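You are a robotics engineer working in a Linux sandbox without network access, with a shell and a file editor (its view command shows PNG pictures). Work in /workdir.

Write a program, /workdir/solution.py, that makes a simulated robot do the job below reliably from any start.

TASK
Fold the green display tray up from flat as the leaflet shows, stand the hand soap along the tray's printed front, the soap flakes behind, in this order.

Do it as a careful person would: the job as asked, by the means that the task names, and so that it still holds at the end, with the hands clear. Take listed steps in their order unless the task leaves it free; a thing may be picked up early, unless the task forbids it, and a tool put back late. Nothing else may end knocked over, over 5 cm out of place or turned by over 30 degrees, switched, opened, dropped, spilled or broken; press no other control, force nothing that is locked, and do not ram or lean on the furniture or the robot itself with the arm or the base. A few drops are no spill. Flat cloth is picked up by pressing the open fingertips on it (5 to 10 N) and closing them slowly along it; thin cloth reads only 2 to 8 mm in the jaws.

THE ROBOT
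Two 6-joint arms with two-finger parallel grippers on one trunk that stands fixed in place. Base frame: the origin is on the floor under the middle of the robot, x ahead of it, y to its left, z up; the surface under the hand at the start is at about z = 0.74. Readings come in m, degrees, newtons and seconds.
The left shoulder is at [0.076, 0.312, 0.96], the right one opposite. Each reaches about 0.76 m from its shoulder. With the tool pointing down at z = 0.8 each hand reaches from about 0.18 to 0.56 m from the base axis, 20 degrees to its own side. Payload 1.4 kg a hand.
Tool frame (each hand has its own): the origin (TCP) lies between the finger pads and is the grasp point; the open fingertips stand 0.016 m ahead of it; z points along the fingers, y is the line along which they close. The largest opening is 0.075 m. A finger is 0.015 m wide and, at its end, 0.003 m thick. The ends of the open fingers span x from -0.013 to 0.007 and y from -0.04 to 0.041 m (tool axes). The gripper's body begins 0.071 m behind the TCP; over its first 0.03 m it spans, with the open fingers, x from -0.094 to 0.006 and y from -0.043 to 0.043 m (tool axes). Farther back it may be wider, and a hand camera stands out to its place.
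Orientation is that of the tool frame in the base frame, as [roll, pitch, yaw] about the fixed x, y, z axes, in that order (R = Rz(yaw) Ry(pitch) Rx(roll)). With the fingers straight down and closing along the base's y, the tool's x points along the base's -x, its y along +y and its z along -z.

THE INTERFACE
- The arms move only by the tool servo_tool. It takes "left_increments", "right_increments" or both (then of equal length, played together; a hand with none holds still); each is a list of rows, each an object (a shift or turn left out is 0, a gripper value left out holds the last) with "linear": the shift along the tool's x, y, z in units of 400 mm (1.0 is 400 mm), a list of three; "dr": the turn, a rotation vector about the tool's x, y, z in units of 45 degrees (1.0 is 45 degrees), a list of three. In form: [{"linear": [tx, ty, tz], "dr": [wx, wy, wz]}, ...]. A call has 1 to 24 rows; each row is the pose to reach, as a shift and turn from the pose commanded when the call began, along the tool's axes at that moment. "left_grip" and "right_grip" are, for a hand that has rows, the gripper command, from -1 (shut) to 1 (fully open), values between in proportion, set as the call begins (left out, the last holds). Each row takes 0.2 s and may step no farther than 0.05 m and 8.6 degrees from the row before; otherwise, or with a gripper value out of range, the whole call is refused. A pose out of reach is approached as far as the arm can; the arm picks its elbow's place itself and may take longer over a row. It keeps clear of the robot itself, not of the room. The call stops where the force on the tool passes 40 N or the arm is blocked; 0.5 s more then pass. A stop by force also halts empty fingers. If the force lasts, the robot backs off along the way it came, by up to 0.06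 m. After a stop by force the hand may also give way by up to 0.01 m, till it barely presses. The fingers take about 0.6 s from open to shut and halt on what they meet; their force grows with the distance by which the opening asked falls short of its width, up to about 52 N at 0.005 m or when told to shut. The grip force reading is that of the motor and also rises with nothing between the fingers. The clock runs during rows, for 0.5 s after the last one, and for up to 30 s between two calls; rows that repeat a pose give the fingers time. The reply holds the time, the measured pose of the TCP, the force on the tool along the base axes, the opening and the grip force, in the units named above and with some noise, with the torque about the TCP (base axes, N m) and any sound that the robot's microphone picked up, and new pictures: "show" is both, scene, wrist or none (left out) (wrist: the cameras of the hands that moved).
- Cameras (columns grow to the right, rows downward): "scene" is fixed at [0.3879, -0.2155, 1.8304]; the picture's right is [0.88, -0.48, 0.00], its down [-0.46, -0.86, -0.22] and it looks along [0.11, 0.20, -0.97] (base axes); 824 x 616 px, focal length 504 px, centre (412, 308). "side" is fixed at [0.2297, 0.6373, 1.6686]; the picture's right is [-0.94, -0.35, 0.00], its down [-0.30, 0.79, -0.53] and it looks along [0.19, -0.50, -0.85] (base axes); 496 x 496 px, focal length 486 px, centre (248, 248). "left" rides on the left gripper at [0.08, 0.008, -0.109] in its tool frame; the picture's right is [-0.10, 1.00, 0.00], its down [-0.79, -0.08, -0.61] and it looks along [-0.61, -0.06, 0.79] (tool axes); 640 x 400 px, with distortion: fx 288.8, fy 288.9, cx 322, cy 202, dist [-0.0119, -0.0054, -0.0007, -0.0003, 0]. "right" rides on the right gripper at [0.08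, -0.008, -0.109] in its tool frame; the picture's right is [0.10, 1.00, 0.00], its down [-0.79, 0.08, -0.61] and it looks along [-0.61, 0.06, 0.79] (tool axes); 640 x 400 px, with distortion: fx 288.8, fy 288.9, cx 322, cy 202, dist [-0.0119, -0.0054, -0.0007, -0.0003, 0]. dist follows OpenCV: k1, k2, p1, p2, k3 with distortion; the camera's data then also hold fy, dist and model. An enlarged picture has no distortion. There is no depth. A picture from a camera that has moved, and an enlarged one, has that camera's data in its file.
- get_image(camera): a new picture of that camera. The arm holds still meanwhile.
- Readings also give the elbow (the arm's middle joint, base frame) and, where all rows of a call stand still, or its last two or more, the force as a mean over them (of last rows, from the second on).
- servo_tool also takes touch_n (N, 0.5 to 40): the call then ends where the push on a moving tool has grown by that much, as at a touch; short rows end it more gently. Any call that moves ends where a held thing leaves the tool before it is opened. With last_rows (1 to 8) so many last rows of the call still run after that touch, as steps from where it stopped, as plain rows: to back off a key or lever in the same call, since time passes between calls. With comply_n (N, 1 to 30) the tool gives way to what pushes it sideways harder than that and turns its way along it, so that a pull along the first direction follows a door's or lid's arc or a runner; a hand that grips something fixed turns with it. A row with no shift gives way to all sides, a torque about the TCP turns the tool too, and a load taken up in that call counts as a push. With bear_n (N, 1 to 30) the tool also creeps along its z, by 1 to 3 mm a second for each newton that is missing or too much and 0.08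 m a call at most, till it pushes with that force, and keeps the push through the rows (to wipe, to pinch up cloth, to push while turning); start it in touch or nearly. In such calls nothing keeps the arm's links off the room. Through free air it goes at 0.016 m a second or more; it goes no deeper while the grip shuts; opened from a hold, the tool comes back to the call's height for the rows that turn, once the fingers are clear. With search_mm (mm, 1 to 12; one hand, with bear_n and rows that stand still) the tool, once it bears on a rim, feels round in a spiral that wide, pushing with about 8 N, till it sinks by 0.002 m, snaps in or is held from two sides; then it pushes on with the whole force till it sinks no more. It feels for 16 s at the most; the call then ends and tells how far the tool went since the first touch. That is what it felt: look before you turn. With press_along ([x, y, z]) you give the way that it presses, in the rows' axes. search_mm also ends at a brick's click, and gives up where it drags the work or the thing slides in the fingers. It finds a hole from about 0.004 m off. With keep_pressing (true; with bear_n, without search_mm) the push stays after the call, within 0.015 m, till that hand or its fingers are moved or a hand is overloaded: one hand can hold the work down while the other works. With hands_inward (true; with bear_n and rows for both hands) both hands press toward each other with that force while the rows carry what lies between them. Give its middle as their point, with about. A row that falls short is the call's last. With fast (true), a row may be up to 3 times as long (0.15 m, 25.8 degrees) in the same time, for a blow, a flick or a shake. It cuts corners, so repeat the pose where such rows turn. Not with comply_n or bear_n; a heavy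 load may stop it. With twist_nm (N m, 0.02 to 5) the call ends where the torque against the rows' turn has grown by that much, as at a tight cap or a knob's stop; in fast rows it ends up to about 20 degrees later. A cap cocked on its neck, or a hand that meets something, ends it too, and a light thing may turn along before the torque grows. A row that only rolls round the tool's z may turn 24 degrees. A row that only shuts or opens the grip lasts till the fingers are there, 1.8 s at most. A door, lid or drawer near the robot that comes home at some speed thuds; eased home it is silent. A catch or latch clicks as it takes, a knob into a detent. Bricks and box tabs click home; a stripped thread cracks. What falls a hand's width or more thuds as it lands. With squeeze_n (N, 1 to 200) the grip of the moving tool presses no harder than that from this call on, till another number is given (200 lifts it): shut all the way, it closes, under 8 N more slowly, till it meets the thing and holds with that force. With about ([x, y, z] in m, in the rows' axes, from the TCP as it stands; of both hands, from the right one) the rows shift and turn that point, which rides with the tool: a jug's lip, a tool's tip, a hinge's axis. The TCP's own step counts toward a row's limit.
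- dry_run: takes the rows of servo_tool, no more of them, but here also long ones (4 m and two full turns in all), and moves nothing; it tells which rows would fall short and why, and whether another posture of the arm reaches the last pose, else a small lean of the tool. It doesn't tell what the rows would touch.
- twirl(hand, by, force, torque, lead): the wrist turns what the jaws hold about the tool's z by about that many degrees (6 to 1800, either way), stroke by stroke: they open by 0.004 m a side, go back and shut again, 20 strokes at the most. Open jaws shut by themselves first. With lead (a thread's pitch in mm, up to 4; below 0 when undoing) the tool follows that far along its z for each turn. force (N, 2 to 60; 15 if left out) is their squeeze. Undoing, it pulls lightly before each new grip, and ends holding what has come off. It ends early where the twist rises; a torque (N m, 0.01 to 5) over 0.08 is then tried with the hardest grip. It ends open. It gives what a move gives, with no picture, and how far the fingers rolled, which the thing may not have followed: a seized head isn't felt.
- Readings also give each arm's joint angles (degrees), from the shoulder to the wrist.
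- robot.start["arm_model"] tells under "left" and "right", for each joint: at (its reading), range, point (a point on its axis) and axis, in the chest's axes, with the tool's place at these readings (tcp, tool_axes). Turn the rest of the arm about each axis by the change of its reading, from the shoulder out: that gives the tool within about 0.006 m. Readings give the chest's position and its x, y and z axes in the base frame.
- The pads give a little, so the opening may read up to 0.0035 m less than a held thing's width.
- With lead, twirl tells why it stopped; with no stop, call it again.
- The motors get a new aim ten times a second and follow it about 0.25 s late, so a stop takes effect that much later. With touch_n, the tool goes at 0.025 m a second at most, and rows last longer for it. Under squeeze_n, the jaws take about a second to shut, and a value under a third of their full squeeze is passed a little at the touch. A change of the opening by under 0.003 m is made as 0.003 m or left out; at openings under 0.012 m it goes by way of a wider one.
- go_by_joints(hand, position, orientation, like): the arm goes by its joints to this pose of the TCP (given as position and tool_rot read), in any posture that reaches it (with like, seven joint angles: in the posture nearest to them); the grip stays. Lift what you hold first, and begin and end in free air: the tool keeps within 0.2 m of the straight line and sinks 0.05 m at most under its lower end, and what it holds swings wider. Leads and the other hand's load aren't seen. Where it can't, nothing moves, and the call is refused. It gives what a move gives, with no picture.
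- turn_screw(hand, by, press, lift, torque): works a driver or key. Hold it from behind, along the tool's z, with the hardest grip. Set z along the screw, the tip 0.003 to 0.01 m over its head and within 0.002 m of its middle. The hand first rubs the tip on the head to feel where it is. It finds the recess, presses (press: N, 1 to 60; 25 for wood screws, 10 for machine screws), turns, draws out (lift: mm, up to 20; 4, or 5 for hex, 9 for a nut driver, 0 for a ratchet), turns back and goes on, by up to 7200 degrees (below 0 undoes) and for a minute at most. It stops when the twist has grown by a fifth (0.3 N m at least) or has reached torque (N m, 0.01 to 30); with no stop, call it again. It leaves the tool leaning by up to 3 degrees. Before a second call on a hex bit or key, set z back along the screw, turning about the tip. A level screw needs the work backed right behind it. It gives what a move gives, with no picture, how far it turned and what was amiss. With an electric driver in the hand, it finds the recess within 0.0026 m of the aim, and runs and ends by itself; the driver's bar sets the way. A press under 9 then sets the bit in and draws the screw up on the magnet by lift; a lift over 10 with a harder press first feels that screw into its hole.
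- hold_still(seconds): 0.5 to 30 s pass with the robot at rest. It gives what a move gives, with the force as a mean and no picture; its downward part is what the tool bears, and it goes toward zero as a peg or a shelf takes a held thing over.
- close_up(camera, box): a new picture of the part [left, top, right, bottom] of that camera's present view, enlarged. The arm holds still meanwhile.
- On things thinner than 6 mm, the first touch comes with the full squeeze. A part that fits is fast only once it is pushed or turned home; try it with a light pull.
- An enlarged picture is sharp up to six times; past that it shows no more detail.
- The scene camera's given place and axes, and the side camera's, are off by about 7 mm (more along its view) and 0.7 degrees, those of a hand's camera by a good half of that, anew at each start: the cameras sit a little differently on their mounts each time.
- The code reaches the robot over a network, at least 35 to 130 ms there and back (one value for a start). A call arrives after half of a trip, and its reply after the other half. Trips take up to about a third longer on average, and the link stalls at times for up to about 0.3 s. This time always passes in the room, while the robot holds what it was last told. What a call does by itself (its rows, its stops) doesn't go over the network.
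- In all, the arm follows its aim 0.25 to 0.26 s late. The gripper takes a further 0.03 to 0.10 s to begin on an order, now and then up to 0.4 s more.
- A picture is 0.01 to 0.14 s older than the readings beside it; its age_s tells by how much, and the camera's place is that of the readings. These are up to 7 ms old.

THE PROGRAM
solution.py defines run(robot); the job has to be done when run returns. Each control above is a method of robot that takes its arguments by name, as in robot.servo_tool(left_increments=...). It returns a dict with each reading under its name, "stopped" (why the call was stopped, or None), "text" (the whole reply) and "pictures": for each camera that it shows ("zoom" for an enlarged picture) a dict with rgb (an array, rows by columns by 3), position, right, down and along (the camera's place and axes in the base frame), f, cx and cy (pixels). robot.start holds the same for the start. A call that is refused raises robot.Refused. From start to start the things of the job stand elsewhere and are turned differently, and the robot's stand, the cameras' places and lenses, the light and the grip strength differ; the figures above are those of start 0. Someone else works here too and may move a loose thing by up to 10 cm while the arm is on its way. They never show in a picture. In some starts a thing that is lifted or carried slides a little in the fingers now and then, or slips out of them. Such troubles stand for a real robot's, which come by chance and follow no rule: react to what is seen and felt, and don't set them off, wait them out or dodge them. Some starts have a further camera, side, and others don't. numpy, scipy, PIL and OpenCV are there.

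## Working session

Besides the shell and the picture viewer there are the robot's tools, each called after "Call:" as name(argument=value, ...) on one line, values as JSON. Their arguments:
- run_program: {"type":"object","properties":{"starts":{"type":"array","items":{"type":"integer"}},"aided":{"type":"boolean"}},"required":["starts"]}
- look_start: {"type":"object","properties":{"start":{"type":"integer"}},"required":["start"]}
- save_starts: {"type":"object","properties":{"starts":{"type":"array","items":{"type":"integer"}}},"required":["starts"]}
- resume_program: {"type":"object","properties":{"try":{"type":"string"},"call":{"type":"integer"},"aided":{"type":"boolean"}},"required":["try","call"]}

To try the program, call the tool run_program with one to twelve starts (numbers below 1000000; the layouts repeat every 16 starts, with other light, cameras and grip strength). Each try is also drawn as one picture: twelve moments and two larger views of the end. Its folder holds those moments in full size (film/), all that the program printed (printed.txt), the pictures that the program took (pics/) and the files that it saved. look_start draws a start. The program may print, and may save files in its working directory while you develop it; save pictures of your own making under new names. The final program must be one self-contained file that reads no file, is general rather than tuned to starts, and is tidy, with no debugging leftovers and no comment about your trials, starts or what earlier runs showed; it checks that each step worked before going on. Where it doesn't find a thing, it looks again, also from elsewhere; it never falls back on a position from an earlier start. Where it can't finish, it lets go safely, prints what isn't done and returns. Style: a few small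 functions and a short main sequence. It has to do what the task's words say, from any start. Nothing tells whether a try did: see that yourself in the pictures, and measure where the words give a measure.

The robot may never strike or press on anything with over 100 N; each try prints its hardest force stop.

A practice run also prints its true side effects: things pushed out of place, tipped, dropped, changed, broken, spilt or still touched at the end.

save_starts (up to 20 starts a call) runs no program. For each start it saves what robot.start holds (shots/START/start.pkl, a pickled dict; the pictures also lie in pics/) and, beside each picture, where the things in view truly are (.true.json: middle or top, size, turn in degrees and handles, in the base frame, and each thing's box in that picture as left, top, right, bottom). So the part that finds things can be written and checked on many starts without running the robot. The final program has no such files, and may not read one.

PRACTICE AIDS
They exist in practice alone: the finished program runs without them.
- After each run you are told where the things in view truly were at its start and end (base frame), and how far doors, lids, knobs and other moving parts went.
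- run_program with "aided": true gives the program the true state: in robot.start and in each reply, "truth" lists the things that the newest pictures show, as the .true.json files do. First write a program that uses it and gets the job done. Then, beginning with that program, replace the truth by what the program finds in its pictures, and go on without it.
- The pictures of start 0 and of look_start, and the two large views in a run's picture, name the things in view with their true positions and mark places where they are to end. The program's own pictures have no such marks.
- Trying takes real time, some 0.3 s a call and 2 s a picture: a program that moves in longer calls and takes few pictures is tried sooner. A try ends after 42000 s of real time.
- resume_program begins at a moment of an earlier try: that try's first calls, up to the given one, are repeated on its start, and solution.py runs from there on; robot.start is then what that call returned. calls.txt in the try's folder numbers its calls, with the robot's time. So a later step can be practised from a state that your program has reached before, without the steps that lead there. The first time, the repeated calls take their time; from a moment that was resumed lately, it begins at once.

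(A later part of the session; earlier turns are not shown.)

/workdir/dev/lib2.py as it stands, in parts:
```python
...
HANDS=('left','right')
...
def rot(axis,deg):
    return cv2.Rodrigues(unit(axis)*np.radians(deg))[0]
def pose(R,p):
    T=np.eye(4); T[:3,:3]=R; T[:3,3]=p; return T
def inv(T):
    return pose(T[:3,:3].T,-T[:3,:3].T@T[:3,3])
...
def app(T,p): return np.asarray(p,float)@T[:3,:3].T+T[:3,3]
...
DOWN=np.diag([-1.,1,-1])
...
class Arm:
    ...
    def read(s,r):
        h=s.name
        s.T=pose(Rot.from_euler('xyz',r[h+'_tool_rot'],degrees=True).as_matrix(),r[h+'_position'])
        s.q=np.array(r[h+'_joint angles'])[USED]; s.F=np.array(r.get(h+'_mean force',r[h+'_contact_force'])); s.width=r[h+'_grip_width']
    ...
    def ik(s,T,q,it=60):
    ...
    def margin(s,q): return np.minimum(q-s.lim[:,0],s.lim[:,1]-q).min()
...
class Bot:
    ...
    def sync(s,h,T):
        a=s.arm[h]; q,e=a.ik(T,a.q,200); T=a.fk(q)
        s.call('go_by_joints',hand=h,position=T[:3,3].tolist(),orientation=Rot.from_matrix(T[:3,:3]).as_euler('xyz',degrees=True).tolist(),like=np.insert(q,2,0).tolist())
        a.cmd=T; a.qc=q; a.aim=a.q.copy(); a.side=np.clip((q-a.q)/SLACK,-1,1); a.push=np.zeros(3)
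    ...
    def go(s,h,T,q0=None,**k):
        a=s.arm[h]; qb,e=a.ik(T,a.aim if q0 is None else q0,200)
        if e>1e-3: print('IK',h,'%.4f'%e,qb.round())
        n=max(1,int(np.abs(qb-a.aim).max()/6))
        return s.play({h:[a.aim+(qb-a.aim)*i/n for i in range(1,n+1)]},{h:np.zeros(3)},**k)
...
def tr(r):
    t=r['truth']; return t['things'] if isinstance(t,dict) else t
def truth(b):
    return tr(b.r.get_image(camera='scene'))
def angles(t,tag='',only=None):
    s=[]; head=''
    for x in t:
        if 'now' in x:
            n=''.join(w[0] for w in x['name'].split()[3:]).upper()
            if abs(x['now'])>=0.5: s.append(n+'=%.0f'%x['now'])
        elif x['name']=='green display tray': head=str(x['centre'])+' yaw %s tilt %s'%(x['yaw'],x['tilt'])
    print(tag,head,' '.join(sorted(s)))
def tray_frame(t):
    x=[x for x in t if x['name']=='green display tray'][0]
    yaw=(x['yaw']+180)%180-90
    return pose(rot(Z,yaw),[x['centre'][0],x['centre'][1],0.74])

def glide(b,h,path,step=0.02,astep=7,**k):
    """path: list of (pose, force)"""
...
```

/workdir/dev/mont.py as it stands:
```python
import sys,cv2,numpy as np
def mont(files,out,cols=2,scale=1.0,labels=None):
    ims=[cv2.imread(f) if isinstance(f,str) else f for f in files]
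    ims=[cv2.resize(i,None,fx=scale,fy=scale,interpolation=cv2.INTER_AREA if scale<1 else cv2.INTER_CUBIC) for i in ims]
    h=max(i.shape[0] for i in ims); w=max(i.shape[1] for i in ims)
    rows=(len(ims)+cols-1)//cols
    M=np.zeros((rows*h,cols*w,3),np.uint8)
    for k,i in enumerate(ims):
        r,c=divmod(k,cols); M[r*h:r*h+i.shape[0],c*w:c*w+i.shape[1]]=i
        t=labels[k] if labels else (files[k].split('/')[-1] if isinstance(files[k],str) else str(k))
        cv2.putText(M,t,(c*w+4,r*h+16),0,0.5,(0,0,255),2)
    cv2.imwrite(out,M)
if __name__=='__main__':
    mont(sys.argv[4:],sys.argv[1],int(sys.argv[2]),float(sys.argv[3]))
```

Call:
run_program(starts=[9], aided=true)

```text
start 9: the program ran to its end; ended at 77 s after 56 calls; force stops 0; side effects: none; picture: runs/023_start9/film.png
truly, at the start (base frame, m): green display tray middle [0.363, 0.035, 0.741], turned -83.0 degrees; hand soap box middle [0.301, 0.449, 0.78], turned 45.0 degrees; hand soap box middle [0.436, 0.372, 0.78], turned 161.0 degrees; hand soap box middle [0.543, 0.295, 0.78], turned -22.0 degrees; soap flakes box middle [0.421, -0.271, 0.802], turned 110.0 degrees; soap flakes box middle [0.526, -0.168, 0.802], turned -174.0 degrees; green display tray right inner wall middle [0.386, -0.158, 0.741], turned to 0.0 degrees (shut 90.0, open 0.0); green display tray left inner wall middle [0.341, 0.227, 0.741], turned to 0.0 degrees (shut 90.0, open 0.0); green display tray right wall top middle [0.383, -0.129, 0.741], turned to 0.0 degrees (shut 90.0, open 0.0); green display tray right front ear middle [0.293, -0.107, 0.741], turned to 0.0 degrees (shut 90.0, open 0.0); green display tray left wall top middle [0.344, 0.198, 0.741], turned to 0.0 degrees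 (shut 90.0, open 0.0); green display tray right outer wall middle [0.379, -0.1, 0.741], turned to 0.0 degrees (shut 90.0, open 0.0); green display tray left outer wall middle [0.348, 0.169, 0.741], turned to 0.0 degrees (shut 90.0, open 0.0)
truly, at the end (base frame, m): green display tray middle [0.378, 0.034, 0.741], turned -83.0 degrees; hand soap box middle [0.301, 0.449, 0.78], turned 45.0 degrees; hand soap box middle [0.436, 0.372, 0.78], turned 161.0 degrees; hand soap box middle [0.543, 0.295, 0.78], turned -22.0 degrees; soap flakes box middle [0.421, -0.271, 0.802], turned 110.0 degrees; soap flakes box middle [0.526, -0.168, 0.802], turned -174.0 degrees; green display tray left inner wall middle [0.353, 0.227, 0.742], turned to -0.0 degrees (shut 90.0, open 0.0); green display tray left wall top middle [0.357, 0.198, 0.742], turned to -0.0 degrees (shut 90.0, open 0.0); green display tray left front ear middle [0.275, 0.154, 0.745], turned to 0.0 degrees (shut 90.0, open 0.0); green display tray left outer wall middle [0.361, 0.168, 0.742], turned to 0.1 degrees (shut 90.0, open 0.0); green display tray right inner wall middle [0.402, -0.159, 0.742], turned to -0.0 degrees (shut 90.0, open 0.0); green display tray right front ear middle [0.309, -0.108, 0.745], turned to 0.0 degrees (shut 90.0, open 0.0); green display tray left back ear middle [0.447, 0.176, 0.743], turned to 0.0 degrees (shut 90.0, open 0.0); green display tray right wall top middle [0.399, -0.13, 0.742], turned to -0.0 degrees (shut 90.0, open 0.0); green display tray right outer wall middle [0.395, -0.1, 0.742], turned to 0.1 degrees (shut 90.0, open 0.0); green display tray front wall middle [0.291, 0.023, 0.745], turned to 7.8 degrees (shut 90.0, open 0.0)
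truly, parts that move: green display tray right inner wall turns from 90 (shut) to 0 (open) degrees: 0 at the start, 0 to 0 on the way, -0 at the end; green display tray left inner wall turns from 90 (shut) to 0 (open) degrees: 0 at the start, 0 to 0 on the way, -0 at the end; green display tray right wall top turns from 90 (shut) to 0 (open) degrees: 0 at the start, 0 to 0 on the way, -0 at the end; green display tray right front ear turns from 90 (shut) to 0 (open) degrees: 0 at the start, 0 to 0 on the way, 0 at the end; green display tray left wall top turns from 90 (shut) to 0 (open) degrees: 0 at the start, 0 to 0 on the way, -0 at the end; green display tray right outer wall turns from 90 (shut) to 0 (open) degrees: 0 at the start, 0 to 0.1 on the way, 0.1 at the end; green display tray left outer wall turns from 90 (shut) to 0 (open) degrees: 0 at the start, 0 to 0.1 on the way, 0.1 at the end; green display tray left front ear turns from 90 (shut) to 0 (open) degrees: 0 at the start, 0 to 0 on the way, 0 at the end
down out 63,-2 in -12,1 lean 2.6 w 74.6 g 0.0 F [-1. -0. 23.]  [0.363, 0.035, 0.741] yaw -83.0 tilt 0 
1 out 61,-2 in -13,-2 lean 0.2 w 74.6 g 0.0 F [-3. -2. 20.]  [0.363, 0.035, 0.741] yaw -83.0 tilt 0 
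sq out 59,-2 in -12,-2 lean 0.2 w 70.7 g 7.2 F [-3. -1. 20.]  [0.362, 0.034, 0.741] yaw -83.0 tilt 0 
-2 out 58,-0 in -13,-2 lean -1.2 w 70.7 g 6.2 F [-6. -2. 19.]  [0.362, 0.034, 0.741] yaw -83.0 tilt 0 FW=2
-5 out 58,3 in -13,-2 lean -4.1 w 70.4 g 5.3 F [-7. -2. 18.]  [0.363, 0.034, 0.741] yaw -83.0 tilt 0 FW=6
-8 out 57,7 in -13,-2 lean -7.0 w 70.4 g 5.0 F [-8. -2. 19.]  [0.363, 0.034, 0.741] yaw -83.0 tilt 0 FW=10
-12 out 55,12 in -13,-1 lean -11.0 w 69.4 g 10.2 F [-6. -0. 20.]  [0.363, 0.034, 0.741] yaw -83.0 tilt 0 FW=15
-16 out 53,17 in -14,-1 lean -14.9 w 69.1 g 7.6 F [-7. -3. 20.]  [0.363, 0.034, 0.741] yaw -83.0 tilt 0 FW=21
-22 out 38,19 in -13,-0 lean -20.8 w 55.0 g 0.1 F [-5. -2. 19.]  [0.362, 0.035, 0.741] yaw -83.0 tilt 0 FW=8
-30 out -8,0 in -8,0 lean -26.4 w 0.0 g 28.0 F [-4. -3. 17.]  [0.357, 0.035, 0.741] yaw -83.0 tilt 0 FW=8
off out 57,120 in -18,120 lean 0.3 w 74.9 g 0.1 F [4. 5. 0.]  [0.383, 0.037, 0.741] yaw -83.0 tilt 0 FW=8
down out 58,-1 in -17,2 lean 2.9 w 74.6 g 0.1 F [-1.  0. 24.]  [0.383, 0.037, 0.741] yaw -83.0 tilt 0 FW=8
1 out 58,1 in -17,2 lean 0.8 w 74.9 g 0.0 F [ 4. -4. 19.]  [0.383, 0.037, 0.741] yaw -83.0 tilt 0 FW=8
sq out 52,-0 in -16,2 lean 1.5 w 68.2 g 10.3 F [ 2. -1. 18.]  [0.383, 0.037, 0.741] yaw -83.0 tilt 0 FW=8
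-2 out 51,3 in -18,2 lean -0.7 w 68.2 g 9.3 F [ 6. -2. 19.]  [0.383, 0.037, 0.741] yaw -83.0 tilt 0 BW=3 FW=8
-5 out 50,7 in -18,2 lean -3.6 w 67.8 g 8.7 F [ 6. -1. 19.]  [0.383, 0.037, 0.741] yaw -83.0 tilt 0 BW=7 FW=8
-8 out 49,10 in -18,2 lean -6.6 w 67.8 g 7.7 F [ 6. -1. 19.]  [0.383, 0.037, 0.741] yaw -83.0 tilt 0 BW=11 FW=8
-12 out 47,15 in -19,2 lean -10.4 w 67.5 g 5.8 F [ 6. -1. 19.]  [0.383, 0.037, 0.741] yaw -83.0 tilt 0 BW=16 FW=8
-16 out 33,15 in -17,3 lean -13.8 w 51.2 g 0.1 F [ 2. -2. 19.]  [0.384, 0.037, 0.741] yaw -83.0 tilt 0 BW=3 FW=8
-22 out 4,10 in -14,4 lean -19.3 w 19.5 g 0.0 F [ 2. -2. 19.]  [0.386, 0.038, 0.741] yaw -83.0 tilt 0 BW=3 FW=8
-30 out -14,4 in -14,4 lean -28.6 w 0.0 g 0.1 F [ 2. -1. 17.]  [0.387, 0.038, 0.741] yaw -83.0 tilt 0 BW=3 FW=8
off out 61,121 in -14,121 lean -0.2 w 74.9 g 0.1 F [-9.  6. -2.]  [0.378, 0.034, 0.741] yaw -83.0 tilt 0 BW=3 FW=8
```

```bash
cd /workdir; cat > dev/an3.py <<'E'
import pickle,sys
exec(open('dev/lib2.py').read())
st=pickle.load(open('shots/9/start.pkl','rb'))
a=Arm(st,'left'); print(a.lim)
def ok(T,q):
    q,e=a.ik(T,q,80); return q,e<1e-3 and a.margin(q)>3
for xc in (0.33,0.38,0.43,0.48):
  for yaw in (-40,-20,0,20,40):
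    F=pose(rot(Z,yaw),[xc,0,0.74]); out=[]
    for s in (1,-1):
      for c in (1,-1):
        q=np.array([-30,40,60,40,90,50*c]); res=[]
        def at(lean): 
            R=rot(Y,s*lean)@np.c_[c*Y,c*X,-Z]; return F@pose(R,np.array([s*0.06,0.03,0.003])-R@[0,0,0.016])
        R=np.c_[c*Y,c*X,-Z]
        q,g=ok(F@pose(R,[s*0.083,0.03,0.06]),q)
        if not g: out.append('   -   '); continue
        m=0
        for lean in range(0,-70,-5):
            q,g=ok(at(lean),q)
            if not g: break
            m=lean
        out.append('%s%s %3d '%('far ' if s>0 else 'near','o' if c>0 else 'i',-m))
    print(xc,yaw,out)
E
python3 dev/an3.py
```

```text
[[-148.  173.]
 [ -88.  118.]
 [   2.  175.]
 [ -88.   88.]
 [   2.  178.]
 [-118.  118.]]
0.33 -40 ['   -   ', 'far i  65 ', '   -   ', 'neari  35 ']
0.33 -20 ['far o  65 ', 'far i  65 ', 'nearo  35 ', 'neari  40 ']
0.33 0 ['far o  65 ', '   -   ', 'nearo  40 ', '   -   ']
0.33 20 ['far o  65 ', '   -   ', 'nearo  50 ', '   -   ']
0.33 40 ['far o  65 ', '   -   ', 'nearo  65 ', '   -   ']
0.38 -40 ['   -   ', 'far i  65 ', '   -   ', 'neari  25 ']
0.38 -20 ['far o  65 ', 'far i  65 ', 'nearo  25 ', 'neari  30 ']
0.38 0 ['far o  65 ', '   -   ', 'nearo  30 ', '   -   ']
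0.38 20 ['far o  65 ', '   -   ', 'nearo  40 ', '   -   ']
0.38 40 ['far o  65 ', '   -   ', 'nearo  60 ', '   -   ']
0.43 -40 ['   -   ', '   -   ', '   -   ', 'neari  20 ']
0.43 -20 ['   -   ', '   -   ', 'nearo  20 ', 'neari  25 ']
0.43 0 ['   -   ', '   -   ', 'nearo  20 ', '   -   ']
0.43 20 ['   -   ', '   -   ', 'nearo  30 ', '   -   ']
0.43 40 ['far o  65 ', '   -   ', 'nearo  45 ', '   -   ']
0.48 -40 ['   -   ', '   -   ', '   -   ', 'neari  10 ']
0.48 -20 ['   -   ', '   -   ', 'nearo  15 ', 'neari  15 ']
0.48 0 ['   -   ', '   -   ', 'nearo  15 ', '   -   ']
0.48 20 ['   -   ', '   -   ', 'nearo  15 ', '   -   ']
0.48 40 ['   -   ', '   -   ', 'nearo  20 ', '   -   ']
```

```bash
cd /workdir; cat > dev/e5.py <<'E'
def run(robot):
    b=Bot(robot)
    F=tray_frame(tr(robot.start))
    S={'left':1,'right':-1}
    for h in HANDS: b.sync(h,pose(DOWN,[0.3,0.3*S[h],0.97]))
    def lift(h,s,u,N,sq,top):
        a=b.arm[h]; c=S[h]
        F=tray_frame(truth(b)); W=lambda R,p: F@pose(R,p)
        def at(lean,w=0.075,z=0.003,inn=0.016):
            R=rot(Y,s*lean)@rot(X,-3*c)@np.c_[c*Y,c*X,-Z]
            return W(R,np.array([s*(0.0615-inn),u,z])-R@[0,-s*c*w/2,0.016])
        def show(tag):
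            T=inv(F)@a.T; p=app(T,[0,s*c*a.width/2,0.016]); q=app(T,[0,-s*c*a.width/2,0.016])
            print(tag,'out %.0f,%.0f in %.0f,%.0f lean %.1f w %.1f g %.1f F %s'%((p[0]*s-0.0615)*1000,p[2]*1000,(q[0]*s-0.0615)*1000,q[2]*1000,np.degrees(np.arcsin(-T[0,2]*s)),a.width*1000,b.last[h+'_gripper_force'],a.F.round()),end=' ')
            angles(truth(b))
        grip=lambda w: {h+'_grip':2*w/0.075-1}
        b.go(h,at(3,z=0.1),**grip(0.075))
        glide(b,h,[(at(3,z=0.015),0)])
        glide(b,h,[(at(3),0),(at(2),-N*Z)],step=0.004)
        for leans in ((-12,-17,-22),(-12,-22,-30)):
            glide(b,h,[(at(2),-N*Z)],hold=8,squeeze_n=sq,show='wrist',**grip(0)); show('sq')
            for lean in leans:
                glide(b,h,[(at(lean,a.width),-N*Z)],astep=2,show='wrist'); show(lean)
            glide(b,h,[(at(lean),-N*Z)],hold=2,**grip(0.075))
            glide(b,h,[(at(2),-N*Z)],show='wrist'); show('back')
        for w in (0.06,0.05,0.04,0.03,0.02,0.01,0):
            glide(b,h,[(at(-8,w,inn=0.016*w/0.075),-12*Z)],hold=2,squeeze_n=200,show='wrist',**grip(w)); show(w)
        for lean in range(-20,-top-1,-10):
            glide(b,h,[(at(lean,0.003,inn=0.002),-12*Z)],show='wrist'); show(lean)
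        glide(b,h,[(at(0,0.003,inn=0.002),-5*Z)])
        glide(b,h,[(at(0,0.003,inn=0.002),0)],hold=3,**grip(0.05))
        glide(b,h,[(at(0,0,z=0.12,inn=0),0)],show='wrist'); show('off')
        b.go(h,pose(DOWN,[0.3,0.3*S[h],0.97]))
    lift('left',1,0.03,21,14,60)
E
cat dev/lib2.py dev/e5.py > solution.py
```

```text
(no output)
```

Call:
run_program(starts=[9], aided=true)

```text
start 9: the program ran to its end; ended at 70 s after 57 calls; force stops 0; side effects: none; picture: runs/024_start9/film.png
truly, at the start (base frame, m): green display tray middle [0.363, 0.035, 0.741], turned -83.0 degrees; hand soap box middle [0.301, 0.449, 0.78], turned 45.0 degrees; hand soap box middle [0.436, 0.372, 0.78], turned 161.0 degrees; hand soap box middle [0.543, 0.295, 0.78], turned -22.0 degrees; soap flakes box middle [0.421, -0.271, 0.802], turned 110.0 degrees; soap flakes box middle [0.526, -0.168, 0.802], turned -174.0 degrees; green display tray right inner wall middle [0.386, -0.158, 0.741], turned to 0.0 degrees (shut 90.0, open 0.0); green display tray left inner wall middle [0.341, 0.227, 0.741], turned to 0.0 degrees (shut 90.0, open 0.0); green display tray right wall top middle [0.383, -0.129, 0.741], turned to 0.0 degrees (shut 90.0, open 0.0); green display tray right front ear middle [0.293, -0.107, 0.741], turned to 0.0 degrees (shut 90.0, open 0.0); green display tray left wall top middle [0.344, 0.198, 0.741], turned to 0.0 degrees (shut 90.0, open 0.0); green display tray right outer wall middle [0.379, -0.1, 0.741], turned to 0.0 degrees (shut 90.0, open 0.0); green display tray left outer wall middle [0.348, 0.169, 0.741], turned to 0.0 degrees (shut 90.0, open 0.0)
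truly, at the end (base frame, m): green display tray middle [0.378, 0.035, 0.742], turned -79.0 degrees; hand soap box middle [0.301, 0.449, 0.78], turned 45.0 degrees; hand soap box middle [0.436, 0.372, 0.78], turned 161.0 degrees; hand soap box middle [0.543, 0.295, 0.78], turned -22.0 degrees; soap flakes box middle [0.421, -0.271, 0.802], turned 110.0 degrees; soap flakes box middle [0.552, -0.168, 0.802], turned -179.0 degrees; green display tray left inner wall middle [0.34, 0.225, 0.742], turned to 0.0 degrees (shut 90.0, open 0.0); green display tray left wall top middle [0.346, 0.197, 0.741], turned to 0.0 degrees (shut 90.0, open 0.0); green display tray left back ear middle [0.42, 0.178, 0.766], turned to -1.3 degrees (shut 90.0, open 0.0); green display tray left outer wall middle [0.352, 0.167, 0.742], turned to -0.0 degrees (shut 90.0, open 0.0); green display tray left front ear middle [0.267, 0.148, 0.742], turned to 0.0 degrees (shut 90.0, open 0.0); green display tray right inner wall middle [0.415, -0.156, 0.742], turned to -0.0 degrees (shut 90.0, open 0.0); green display tray right front ear middle [0.318, -0.112, 0.742], turned to 0.0 degrees (shut 90.0, open 0.0); green display tray right wall top middle [0.41, -0.127, 0.741], turned to 0.0 degrees (shut 90.0, open 0.0); green display tray right outer wall middle [0.404, -0.098, 0.742], turned to -0.0 degrees (shut 90.0, open 0.0); green display tray right back ear middle [0.471, -0.082, 0.766], turned to -1.3 degrees (shut 90.0, open 0.0)
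truly, parts that move: green display tray right inner wall turns from 90 (shut) to 0 (open) degrees: 0 at the start, 0 to 0 on the way, -0 at the end; green display tray left inner wall turns from 90 (shut) to 0 (open) degrees: 0 at the start, 0 to 0 on the way, 0 at the end; green display tray right wall top turns from 90 (shut) to 0 (open) degrees: 0 at the start, 0 to 0 on the way, 0 at the end; green display tray right front ear turns from 90 (shut) to 0 (open) degrees: 0 at the start, 0 to 0.1 on the way, 0 at the end; green display tray left wall top turns from 90 (shut) to 0 (open) degrees: 0 at the start, 0 to 0 on the way, 0 at the end; green display tray right outer wall turns from 90 (shut) to 0 (open) degrees: 0 at the start, 0 to 0.3 on the way, -0 at the end; green display tray left outer wall turns from 90 (shut) to 0 (open) degrees: 0 at the start, 0 to 0.4 on the way, -0 at the end; green display tray left front ear turns from 90 (shut) to 0 (open) degrees: 0 at the start, 0 to 0.1 on the way, 0 at the end
 1.6 w 70.4 g 11.8 F [-1.  0. 21.]  [0.365, 0.035, 0.741] yaw -83.0 tilt 0 
-12 out 48,13 in -21,1 lean -9.5 w 69.4 g 13.8 F [ 5.  0. 22.]  [0.365, 0.035, 0.741] yaw -83.0 tilt 0 BW=16
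-17 out 45,19 in -21,2 lean -14.4 w 68.8 g 10.8 F [ 5.  1. 22.]  [0.365, 0.035, 0.741] yaw -83.0 tilt 0 BW=22
-22 out 42,24 in -22,2 lean -19.4 w 67.8 g 12.7 F [ 4. -0. 22.]  [0.365, 0.035, 0.741] yaw -83.0 tilt 0 BW=29
back out 58,-1 in -17,1 lean 1.9 w 74.6 g 0.1 F [-6.  2. 24.]  [0.365, 0.035, 0.741] yaw -83.0 tilt 0 BW=9
sq out 57,-2 in -10,1 lean 1.9 w 67.2 g 9.2 F [-0. -1. 24.]  [0.369, 0.035, 0.741] yaw -84.0 tilt 0 BW=9
-12 out 50,14 in -14,1 lean -11.2 w 65.3 g 14.2 F [ 6. -0. 22.]  [0.369, 0.035, 0.741] yaw -84.0 tilt 0 BW=27
-22 out 44,24 in -15,2 lean -20.8 w 63.4 g 10.0 F [ 6.  0. 21.]  [0.369, 0.035, 0.741] yaw -84.0 tilt 0 BW=40
-30 out 39,31 in -12,2 lean -29.4 w 58.6 g 8.1 F [ 5.  1. 20.]  [0.367, 0.035, 0.741] yaw -84.0 tilt 0 BW=48
back out 69,-0 in -6,1 lean 1.0 w 74.6 g 0.0 F [ 2.  1. 25.]  [0.366, 0.035, 0.742] yaw -83.0 tilt 0 BW=21
0.06 out 57,14 in -3,4 lean -9.7 w 60.2 g 0.1 F [ 6. -2. 12.]  [0.368, 0.035, 0.742] yaw -84.0 tilt 0 BW=21
0.05 out 50,12 in 1,4 lean -9.8 w 49.6 g 0.0 F [ 7. -2. 11.]  [0.363, 0.034, 0.742] yaw -83.0 tilt 0 BW=19
0.04 out 47,15 in 7,7 lean -10.7 w 40.6 g 5.9 F [ 6. -2. 12.]  [0.362, 0.034, 0.742] yaw -83.0 tilt 0 BW=21
0.03 out 43,18 in 12,11 lean -11.6 w 32.0 g 11.7 F [ 6. -1. 14.]  [0.36, 0.033, 0.742] yaw -83.0 tilt 0 BW=25
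0.02 out 41,21 in 17,16 lean -12.5 w 24.6 g 24.7 F [ 5.  0. 15.]  [0.359, 0.033, 0.742] yaw -83.0 tilt 0 BW=30
0.01 out 39,25 in 20,20 lean -13.1 w 19.5 g 46.5 F [ 6.  0. 17.]  [0.359, 0.033, 0.742] yaw -83.0 tilt 0 BW=34
0 out 38,25 in 19,21 lean -13.6 w 19.5 g 45.9 F [ 6.  0. 17.]  [0.359, 0.033, 0.742] yaw -83.0 tilt 0 BW=35
-20 out 32,34 in 15,25 lean -24.9 w 19.5 g 46.2 F [ 3.  1. 20.]  [0.359, 0.033, 0.741] yaw -83.0 tilt 0 BW=46
-30 out 26,40 in 10,29 lean -34.7 w 19.5 g 45.7 F [ 1.  2. 23.]  [0.359, 0.033, 0.741] yaw -83.0 tilt 0 BW=56
-40 out 18,41 in 4,27 lean -45.0 w 19.5 g 46.5 F [-8.  4. 30.]  [0.359, 0.033, 0.742] yaw -83.0 tilt 0 BW=66
-50 out 9,45 in 0,31 lean -56.2 w 16.6 g 50.1 F [-9.  1. 31.]  [0.361, 0.032, 0.742] yaw -83.0 tilt 0 BW=78
-60 out 1,32 in -1,30 lean -65.8 w 2.9 g 50.0 F [-6. -1. 23.]  [0.404, 0.036, 0.741] yaw -85.0 tilt 0 BW=140 LBE=-5 RBE=-5
off out 27,117 in -22,117 lean 0.4 w 49.6 g 0.2 F [-2.  0. -4.]  [0.378, 0.035, 0.742] yaw -79.0 tilt 0 BW=75 LBE=-1 RBE=-1
```

```bash
cd /workdir; cat > dev/e6.py <<'E'
S={'left':1,'right':-1}
L=0.052
cosd=lambda t:np.cos(np.radians(t)); sind=lambda t:np.sin(np.radians(t))
def grip(h,w): return {h+'_grip':float(np.clip(2*w/0.075-1,-1,1))}
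def part(t,name):
    return ([x['now'] for x in t if x['name'].endswith(name)]+[None])[0]
def stroke(b,h,H,Rh,i,top,th0,wend=0.02,N=21,sq=14,L=0.052):
    """H: frame at the hinge, x outward, z up from the card's top."""
    a=b.arm[h]; sg=np.sign(Rh[0,1])
    def at(phi,w,z=0):
        R=rot(Y,-phi)@Rh
        return H@pose(R,np.array([-i,0,z])-R@[0,-sg*w/2,0.016])
    def show(tag):
        T=inv(H)@a.T; p=app(T,[0,sg*a.width/2,0.016]); q=app(T,[0,-sg*a.width/2,0.016])
        print(' ',tag,'out %.0f,%.0f in %.0f,%.0f phi %.1f w %.1f g %.1f'%(p[0]*1000,p[2]*1000,q[0]*1000,q[2]*1000,np.degrees(np.arcsin(T[0,2])),a.width*1000,b.last[h+'_gripper_force']),end=' ')
        angles(truth(b))
    glide(b,h,[(at(-2,0.075,0.012),0)],show='wrist',**grip(h,0.075))
    glide(b,h,[(at(-2,0.075),0),(at(-2,0.075),-N*Z)],step=0.004)
    w=L*cosd(th0)+i
    glide(b,h,[(at(-2,w),-N*Z)],hold=5,squeeze_n=sq,**grip(h,wend)); show('sq')
    for phi in (top/3,top*2/3,top):
        glide(b,h,[(at(phi,a.width-0.002),-N*Z)],astep=2.5); show('%.0f'%phi)
    glide(b,h,[(at(top,a.width),-N*Z)],hold=2); show('end')
    glide(b,h,[(at(top,a.width),-8*Z)])
    glide(b,h,[(at(top/2,0.075),-8*Z)],astep=4,squeeze_n=200,**grip(h,0.075))
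    glide(b,h,[(at(-2,0.075),-3*Z),(at(-2,0.075,0.012),0)],show='wrist')
    return at
def run(robot):
    b=Bot(robot)
    for h in HANDS: b.sync(h,pose(DOWN,[0.3,0.3*S[h],0.97]))
    def wall(h,s,u,name,top,pitch):
        c=S[h]; th=0
        for k in range(6):
            F=tray_frame(truth(b))
            H=F@pose(np.c_[s*X,s*Y,Z],[s*0.0615,u,0.003])
            Rh=H[:3,:3].T@F[:3,:3]@rot(X,-pitch*c)@np.c_[c*Y,c*X,-Z]
            if k==0: b.go(h,H@pose(Rh,[0.02,0,0.11]),**grip(h,0.075))
            i=min(0.045,0.075-L*cosd(th)-0.007)
            print('stroke',k,'i',round(i,3))
            at=stroke(b,h,H,Rh,i,20 if k==0 else top,th)
            th=part(truth(b),name) or th+15
            if th>70: break
        glide(b,h,[(at(-2,0.075,0.1),0)],show='both')
        b.go(h,pose(DOWN,[0.3,0.3*S[h],0.97]))
        angles(truth(b))
    wall('right',-1,-0.03,'front wall',30,12)
    wall('left',1,0.03,'back wall',32,3)
E
cat dev/lib2.py dev/e6.py > solution.py
```

```text
(no output)
```

Call:
run_program(starts=[9], aided=true)

```text
start 9: the program ran to its end; ended at 230 s after 214 calls; force stops 0; side effects: none; picture: runs/025_start9/film.png
truly, at the start (base frame, m): green display tray middle [0.363, 0.035, 0.741], turned -83.0 degrees; hand soap box middle [0.301, 0.449, 0.78], turned 45.0 degrees; hand soap box middle [0.436, 0.372, 0.78], turned 161.0 degrees; hand soap box middle [0.543, 0.295, 0.78], turned -22.0 degrees; soap flakes box middle [0.421, -0.271, 0.802], turned 110.0 degrees; soap flakes box middle [0.526, -0.168, 0.802], turned -174.0 degrees; green display tray right inner wall middle [0.386, -0.158, 0.741], turned to 0.0 degrees (shut 90.0, open 0.0); green display tray left inner wall middle [0.341, 0.227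, 0.741], turned to 0.0 degrees (shut 90.0, open 0.0); green display tray right wall top middle [0.383, -0.129, 0.741], turned to 0.0 degrees (shut 90.0, open 0.0); green display tray right front ear middle [0.293, -0.107, 0.741], turned to 0.0 degrees (shut 90.0, open 0.0); green display tray left wall top middle [0.344, 0.198, 0.741], turned to 0.0 degrees (shut 90.0, open 0.0); green display tray right outer wall middle [0.379, -0.1, 0.741], turned to 0.0 degrees (shut 90.0, open 0.0); green display tray left outer wall middle [0.348, 0.169, 0.741], turned to 0.0 degrees (shut 90.0, open 0.0)
truly, at the end (base frame, m): green display tray middle [0.33, 0.027, 0.741], turned -82.0 degrees; hand soap box middle [0.301, 0.449, 0.78], turned 45.0 degrees; hand soap box middle [0.436, 0.372, 0.78], turned 161.0 degrees; hand soap box middle [0.543, 0.295, 0.78], turned -22.0 degrees; soap flakes box middle [0.421, -0.271, 0.802], turned 110.0 degrees; soap flakes box middle [0.526, -0.168, 0.802], turned -174.0 degrees; green display tray left inner wall middle [0.304, 0.22, 0.742], turned to -0.0 degrees (shut 90.0, open 0.0); green display tray left wall top middle [0.308, 0.191, 0.742], turned to -0.0 degrees (shut 90.0, open 0.0); green display tray left back ear middle [0.378, 0.167, 0.766], turned to -0.3 degrees (shut 90.0, open 0.0); green display tray left outer wall middle [0.312, 0.161, 0.742], turned to 0.1 degrees (shut 90.0, open 0.0); green display tray right inner wall middle [0.357, -0.165, 0.742], turned to -0.0 degrees (shut 90.0, open 0.0); green display tray left front ear middle [0.227, 0.147, 0.742], turned to 0.1 degrees (shut 90.0, open 0.0); green display tray right wall top middle [0.353, -0.136, 0.742], turned to -0.0 degrees (shut 90.0,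 open 0.0); green display tray right front ear middle [0.262, -0.115, 0.742], turned to 0.0 degrees (shut 90.0, open 0.0); green display tray right outer wall middle [0.349, -0.106, 0.742], turned to 0.1 degrees (shut 90.0, open 0.0); green display tray right back ear middle [0.414, -0.094, 0.766], turned to -0.3 degrees (shut 90.0, open 0.0)
truly, parts that move: green display tray right inner wall turns from 90 (shut) to 0 (open) degrees: 0 at the start, 0 to 0 on the way, -0 at the end; green display tray left inner wall turns from 90 (shut) to 0 (open) degrees: 0 at the start, 0 to 0 on the way, -0 at the end; green display tray right wall top turns from 90 (shut) to 0 (open) degrees: 0 at the start, 0 to 0 on the way, -0 at the end; green display tray right front ear turns from 90 (shut) to 0 (open) degrees: 0 at the start, 0 to 0 on the way, 0 at the end; green display tray left wall top turns from 90 (shut) to 0 (open) degrees: 0 at the start, 0 to 0 on the way, -0 at the end; green display tray right outer wall turns from 90 (shut) to 0 (open) degrees: 0 at the start, 0 to 0.1 on the way, 0.1 at the end; green display tray left outer wall turns from 90 (shut) to 0 (open) degrees: 0 at the start, 0 to 0.3 on the way, 0.1 at the end; green display tray left front ear turns from 90 (shut) to 0 (open) degrees: 0 at the start, 0 to 0.1 on the way, 0.1 at the end
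ilt 0 BW=27
stroke 1 i 0.017
  sq out 52,-3 in -17,-1 phi -1.6 w 69.1 g 11.9  [0.349, 0.034, 0.741] yaw -84.0 tilt 0 BW=9
  11 out 47,10 in -20,-1 phi 9.3 w 67.8 g 12.6  [0.349, 0.034, 0.741] yaw -84.0 tilt 0 BW=24
  21 out 41,21 in -21,-1 phi 19.5 w 65.6 g 9.6  [0.349, 0.034, 0.741] yaw -84.0 tilt 0 BW=38
  32 out 33,30 in -19,-1 phi 30.4 w 59.8 g 7.5  [0.349, 0.034, 0.741] yaw -84.0 tilt 0 BW=51
  end out 33,27 in -10,-1 phi 32.1 w 50.9 g 7.6  [0.343, 0.033, 0.741] yaw -84.0 tilt 0 BW=44
stroke 2 i 0.02
  sq out 48,-4 in -21,-2 phi -1.6 w 69.4 g 8.4  [0.343, 0.032, 0.741] yaw -83.0 tilt 0 BW=22
  11 out 42,9 in -23,-1 phi 9.1 w 66.6 g 8.7  [0.343, 0.032, 0.741] yaw -83.0 tilt 0 BW=38
  21 out 35,20 in -23,-1 phi 19.6 w 61.8 g 9.1  [0.343, 0.032, 0.741] yaw -83.0 tilt 0 BW=54
  32 out 26,27 in -19,0 phi 30.8 w 52.5 g 2.7  [0.339, 0.031, 0.741] yaw -83.0 tilt 0 BW=64
  end out 24,24 in -15,0 phi 31.5 w 45.1 g 14.5  [0.333, 0.029, 0.742] yaw -83.0 tilt 0 BW=58
stroke 3 i 0.023
  sq out 45,-3 in -24,-1 phi -1.5 w 69.4 g 9.8  [0.334, 0.03, 0.741] yaw -83.0 tilt 0 BW=31
  11 out 37,9 in -25,-1 phi 9.4 w 63.4 g 8.8  [0.334, 0.03, 0.741] yaw -83.0 tilt 0 BW=50
  21 out 28,19 in -23,-0 phi 20.2 w 54.4 g 8.0  [0.334, 0.03, 0.741] yaw -83.0 tilt 0 BW=66
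  32 out 19,21 in -14,1 phi 32.0 w 38.4 g 9.0  [0.325, 0.028, 0.741] yaw -82.0 tilt 0 BW=72
  end out 18,21 in -14,-1 phi 33.6 w 38.4 g 10.2  [0.325, 0.028, 0.742] yaw -82.0 tilt 0 BW=74
stroke 4 i 0.028
  sq out 34,-3 in -27,-1 phi -1.8 w 60.5 g 6.2  [0.327, 0.028, 0.741] yaw -82.0 tilt 0 BW=51
  11 out 6,4 in -27,-1 phi 7.7 w 32.6 g 1.1  [0.328, 0.028, 0.741] yaw -82.0 tilt 0 BW=92
  21 out -3,9 in -23,1 phi 21.4 w 21.8 g 6.2  [0.328, 0.028, 0.741] yaw -82.0 tilt 0 BW=113
  32 out -8,11 in -25,0 phi 32.0 w 20.2 g 0.0  [0.328, 0.028, 0.741] yaw -82.0 tilt 0 BW=121
  end out -7,11 in -24,1 phi 32.2 w 20.2 g 0.1  [0.328, 0.028, 0.741] yaw -82.0 tilt 0 BW=121
stroke 5 i 0.045
  sq out 16,-3 in -43,-1 phi -1.8 w 58.9 g 5.4  [0.332, 0.028, 0.741] yaw -82.0 tilt 0 BW=75
  11 out 2,6 in -43,-1 phi 9.0 w 45.8 g 11.3  [0.333, 0.028, 0.741] yaw -82.0 tilt 0 BW=104
  21 out -10,13 in -44,0 phi 20.3 w 35.8 g 9.4  [0.333, 0.028, 0.741] yaw -82.0 tilt 0 BW=135 LBE=-1 RBE=-1
  32 out -15,13 in -34,1 phi 32.7 w 22.4 g 6.1  [0.332, 0.028, 0.741] yaw -82.0 tilt 0 BW=138 LBE=-6 RBE=-6
  end out -16,12 in -33,1 phi 34.8 w 20.8 g 7.1  [0.332, 0.028, 0.741] yaw -82.0 tilt 0 BW=140 LBE=-10 RBE=-10
 [0.33, 0.027, 0.741] yaw -82.0 tilt 0
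```

```bash
cd /workdir; cat runs/025_start9/printed.txt | sed 's/tilt 0//' | cut -c1-140 | head -60
```

```text
stroke 0 i 0.016
  sq out 59,-4 in -8,-3 phi -0.4 w 67.5 g 13.8  [0.362, 0.034, 0.741] yaw -83.0  
  7 out 57,5 in -10,-3 phi 6.7 w 67.2 g 11.8  [0.362, 0.034, 0.741] yaw -83.0  FW=9
  13 out 23,4 in -8,-2 phi 11.1 w 31.4 g 0.1  [0.36, 0.034, 0.741] yaw -83.0  
  20 out 10,5 in -10,-2 phi 19.7 w 21.1 g 0.1  [0.36, 0.034, 0.741] yaw -83.0  
  end out 10,5 in -10,-2 phi 20.6 w 20.8 g 0.0  [0.36, 0.034, 0.741] yaw -83.0  
stroke 1 i 0.016
  sq out 59,-4 in -8,-3 phi -0.4 w 66.6 g 9.2  [0.359, 0.034, 0.741] yaw -84.0  
  10 out 55,9 in -9,-3 phi 10.0 w 65.6 g 12.3  [0.359, 0.034, 0.741] yaw -83.0  FW=14
  20 out 21,8 in -9,-2 phi 17.7 w 32.3 g 0.1  [0.358, 0.034, 0.741] yaw -84.0  
  30 out 7,8 in -11,-2 phi 29.2 w 20.8 g 0.0  [0.358, 0.034, 0.741] yaw -84.0  
  end out 6,8 in -11,-3 phi 30.0 w 20.5 g 0.0  [0.358, 0.034, 0.741] yaw -84.0  
stroke 2 i 0.016
  sq out 59,-3 in -8,-3 phi -0.4 w 66.9 g 12.1  [0.357, 0.034, 0.741] yaw -84.0  
  10 out 56,8 in -10,-3 phi 9.6 w 66.2 g 8.2  [0.357, 0.034, 0.741] yaw -84.0  FW=13
  20 out 28,11 in -10,-2 phi 17.9 w 40.6 g 0.1  [0.357, 0.034, 0.741] yaw -84.0  
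  30 out 5,7 in -11,-2 phi 28.0 w 18.2 g 0.1  [0.356, 0.034, 0.741] yaw -84.0  
  end out 5,7 in -12,-3 phi 29.7 w 19.5 g 0.0  [0.356, 0.034, 0.741] yaw -84.0  
stroke 3 i 0.016
  sq out 58,-3 in -8,-3 phi -0.4 w 65.9 g 12.9  [0.355, 0.034, 0.741] yaw -84.0  
  10 out 55,9 in -9,-3 phi 10.2 w 65.0 g 9.5  [0.356, 0.034, 0.741] yaw -84.0  FW=13
  20 out 27,10 in -10,-2 phi 18.1 w 39.0 g 0.0  [0.355, 0.034, 0.741] yaw -84.0  
  30 out 7,8 in -11,-2 phi 28.3 w 20.2 g 0.1  [0.354, 0.034, 0.741] yaw -84.0  
  end out 6,8 in -12,-3 phi 29.6 w 20.2 g 0.1  [0.354, 0.034, 0.741] yaw -84.0  
stroke 4 i 0.016
  sq out 59,-4 in -7,-3 phi -0.3 w 65.3 g 11.1  [0.354, 0.034, 0.741] yaw -84.0  
  10 out 55,9 in -9,-3 phi 10.2 w 64.6 g 13.9  [0.354, 0.034, 0.741] yaw -84.0  FW=13
  20 out 11,4 in -8,-1 phi 16.8 w 19.8 g 0.0  [0.352, 0.034, 0.741] yaw -84.0  
  30 out 6,7 in -11,-3 phi 30.1 w 19.2 g 0.1  [0.352, 0.034, 0.741] yaw -84.0  
  end out 6,8 in -11,-2 phi 29.9 w 19.2 g 0.1  [0.352, 0.034, 0.741] yaw -84.0  
stroke 5 i 0.016
  sq out 58,-3 in -7,-3 phi -0.3 w 65.3 g 12.7  [0.351, 0.034, 0.741] yaw -84.0  
  10 out 55,9 in -9,-2 phi 10.0 w 64.6 g 9.1  [0.351, 0.034, 0.741] yaw -84.0  FW=13
  20 out 28,11 in -9,-2 phi 18.2 w 39.0 g 0.0  [0.351, 0.034, 0.741] yaw -84.0  
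  30 out 7,8 in -10,-2 phi 28.3 w 20.2 g 0.0  [0.35, 0.034, 0.741] yaw -84.0  
  end out 6,8 in -11,-2 phi 29.7 w 19.8 g 0.0  [0.35, 0.034, 0.741] yaw -84.0  
 [0.35, 0.034, 0.741] yaw -84.0  
stroke 0 i 0.016
  sq out 51,-4 in -15,-2 phi -1.8 w 66.9 g 13.1  [0.352, 0.034, 0.741] yaw -84.0  
  7 out 49,5 in -17,-2 phi 5.4 w 66.6 g 11.3  [0.352, 0.034, 0.741] yaw -84.0  BW=10
  13 out 47,12 in -17,-1 phi 11.8 w 65.9 g 14.8  [0.352, 0.034, 0.741] yaw -84.0  BW=18
  20 out 44,19 in -18,-1 phi 18.4 w 65.0 g 9.8  [0.352, 0.034, 0.741] yaw -84.0  BW=27
  end out 44,20 in -17,-1 phi 18.5 w 65.0 g 9.8  [0.352, 0.034, 0.741] yaw -84.0  BW=27
stroke 1 i 0.017
  sq out 52,-3 in -17,-1 phi -1.6 w 69.1 g 11.9  [0.349, 0.034, 0.741] yaw -84.0  BW=9
  11 out 47,10 in -20,-1 phi 9.3 w 67.8 g 12.6  [0.349, 0.034, 0.741] yaw -84.0  BW=24
  21 out 41,21 in -21,-1 phi 19.5 w 65.6 g 9.6  [0.349, 0.034, 0.741] yaw -84.0  BW=38
  32 out 33,30 in -19,-1 phi 30.4 w 59.8 g 7.5  [0.349, 0.034, 0.741] yaw -84.0  BW=51
  end out 33,27 in -10,-1 phi 32.1 w 50.9 g 7.6  [0.343, 0.033, 0.741] yaw -84.0  BW=44
stroke 2 i 0.02
  sq out 48,-4 in -21,-2 phi -1.6 w 69.4 g 8.4  [0.343, 0.032, 0.741] yaw -83.0  BW=22
  11 out 42,9 in -23,-1 phi 9.1 w 66.6 g 8.7  [0.343, 0.032, 0.741] yaw -83.0  BW=38
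  21 out 35,20 in -23,-1 phi 19.6 w 61.8 g 9.1  [0.343, 0.032, 0.741] yaw -83.0  BW=54
  32 out 26,27 in -19,0 phi 30.8 w 52.5 g 2.7  [0.339, 0.031, 0.741] yaw -83.0  BW=64
  end out 24,24 in -15,0 phi 31.5 w 45.1 g 14.5  [0.333, 0.029, 0.742] yaw -83.0  BW=58
stroke 3 i 0.023
  sq out 45,-3 in -24,-1 phi -1.5 w 69.4 g 9.8  [0.334, 0.03, 0.741] yaw -83.0  BW=31
  11 out 37,9 in -25,-1 phi 9.4 w 63.4 g 8.8  [0.334, 0.03, 0.741] yaw -83.0  BW=50
  21 out 28,19 in -23,-0 phi 20.2 w 54.4 g 8.0  [0.334, 0.03, 0.741] yaw -83.0  BW=66
  32 out 19,21 in -14,1 phi 32.0 w 38.4 g 9.0  [0.325, 0.028, 0.741] yaw -82.0  BW=72
```

```bash
cd /workdir; ls runs/025_start9/pics/*left.png | tail -5 | tr '\n' ' '; cat runs/025_start9/pics/000_left.json; f=($(ls runs/025_start9/pics/*left.png)); n=${#f[@]}; python3 dev/mont.py v/a.png 2 1.0 ${f[1]} ${f[7]} ${f[$((n-2))]} ${f[$((n-1))]}; ls runs/*/pics/*zoom*.png | head -20
```

```text
runs/025_start9/pics/182_left.png runs/025_start9/pics/196_left.png runs/025_start9/pics/199_left.png runs/025_start9/pics/213_left.png runs/025_start9/pics/215_left.png {"position": [0.2232, 0.5582, 1.0574], "right": [0.0868, 0.9961, 0.0122], "down": [0.7856, -0.0759, 0.614], "along": [0.6126, -0.0438, -0.7892], "f": 288.8, "cx": 322.0, "cy": 202.0, "fy": 288.9, "dist": [-0.0119, -0.0054, -0.0007, -0.0003, 0], "model": "radial", "age_s": 0.09}runs/002_start8/pics/001_zoom.png
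runs/002_start8/pics/002_zoom.png
runs/002_start8/pics/003_zoom.png
runs/002_start8/pics/004_zoom.png
runs/002_start8/pics/005_zoom.png
runs/002_start8/pics/006_zoom.png
runs/003_start9/pics/002_zoom.png
runs/003_start9/pics/004_zoom.png
runs/003_start9/pics/007_zoom.png
runs/003_start9/pics/012_zoom.png
runs/004_start9/pics/004_zoom.png
runs/004_start9/pics/006_zoom.png
runs/004_start9/pics/010_zoom.png
runs/004_start9/pics/016_zoom.png
runs/005_start9/pics/005_zoom.png
runs/005_start9/pics/008_zoom.png
runs/005_start9/pics/012_zoom.png
runs/005_start9/pics/018_zoom.png
runs/015_start4/pics/013_zoom.png
runs/015_start4/pics/016_zoom.png
```

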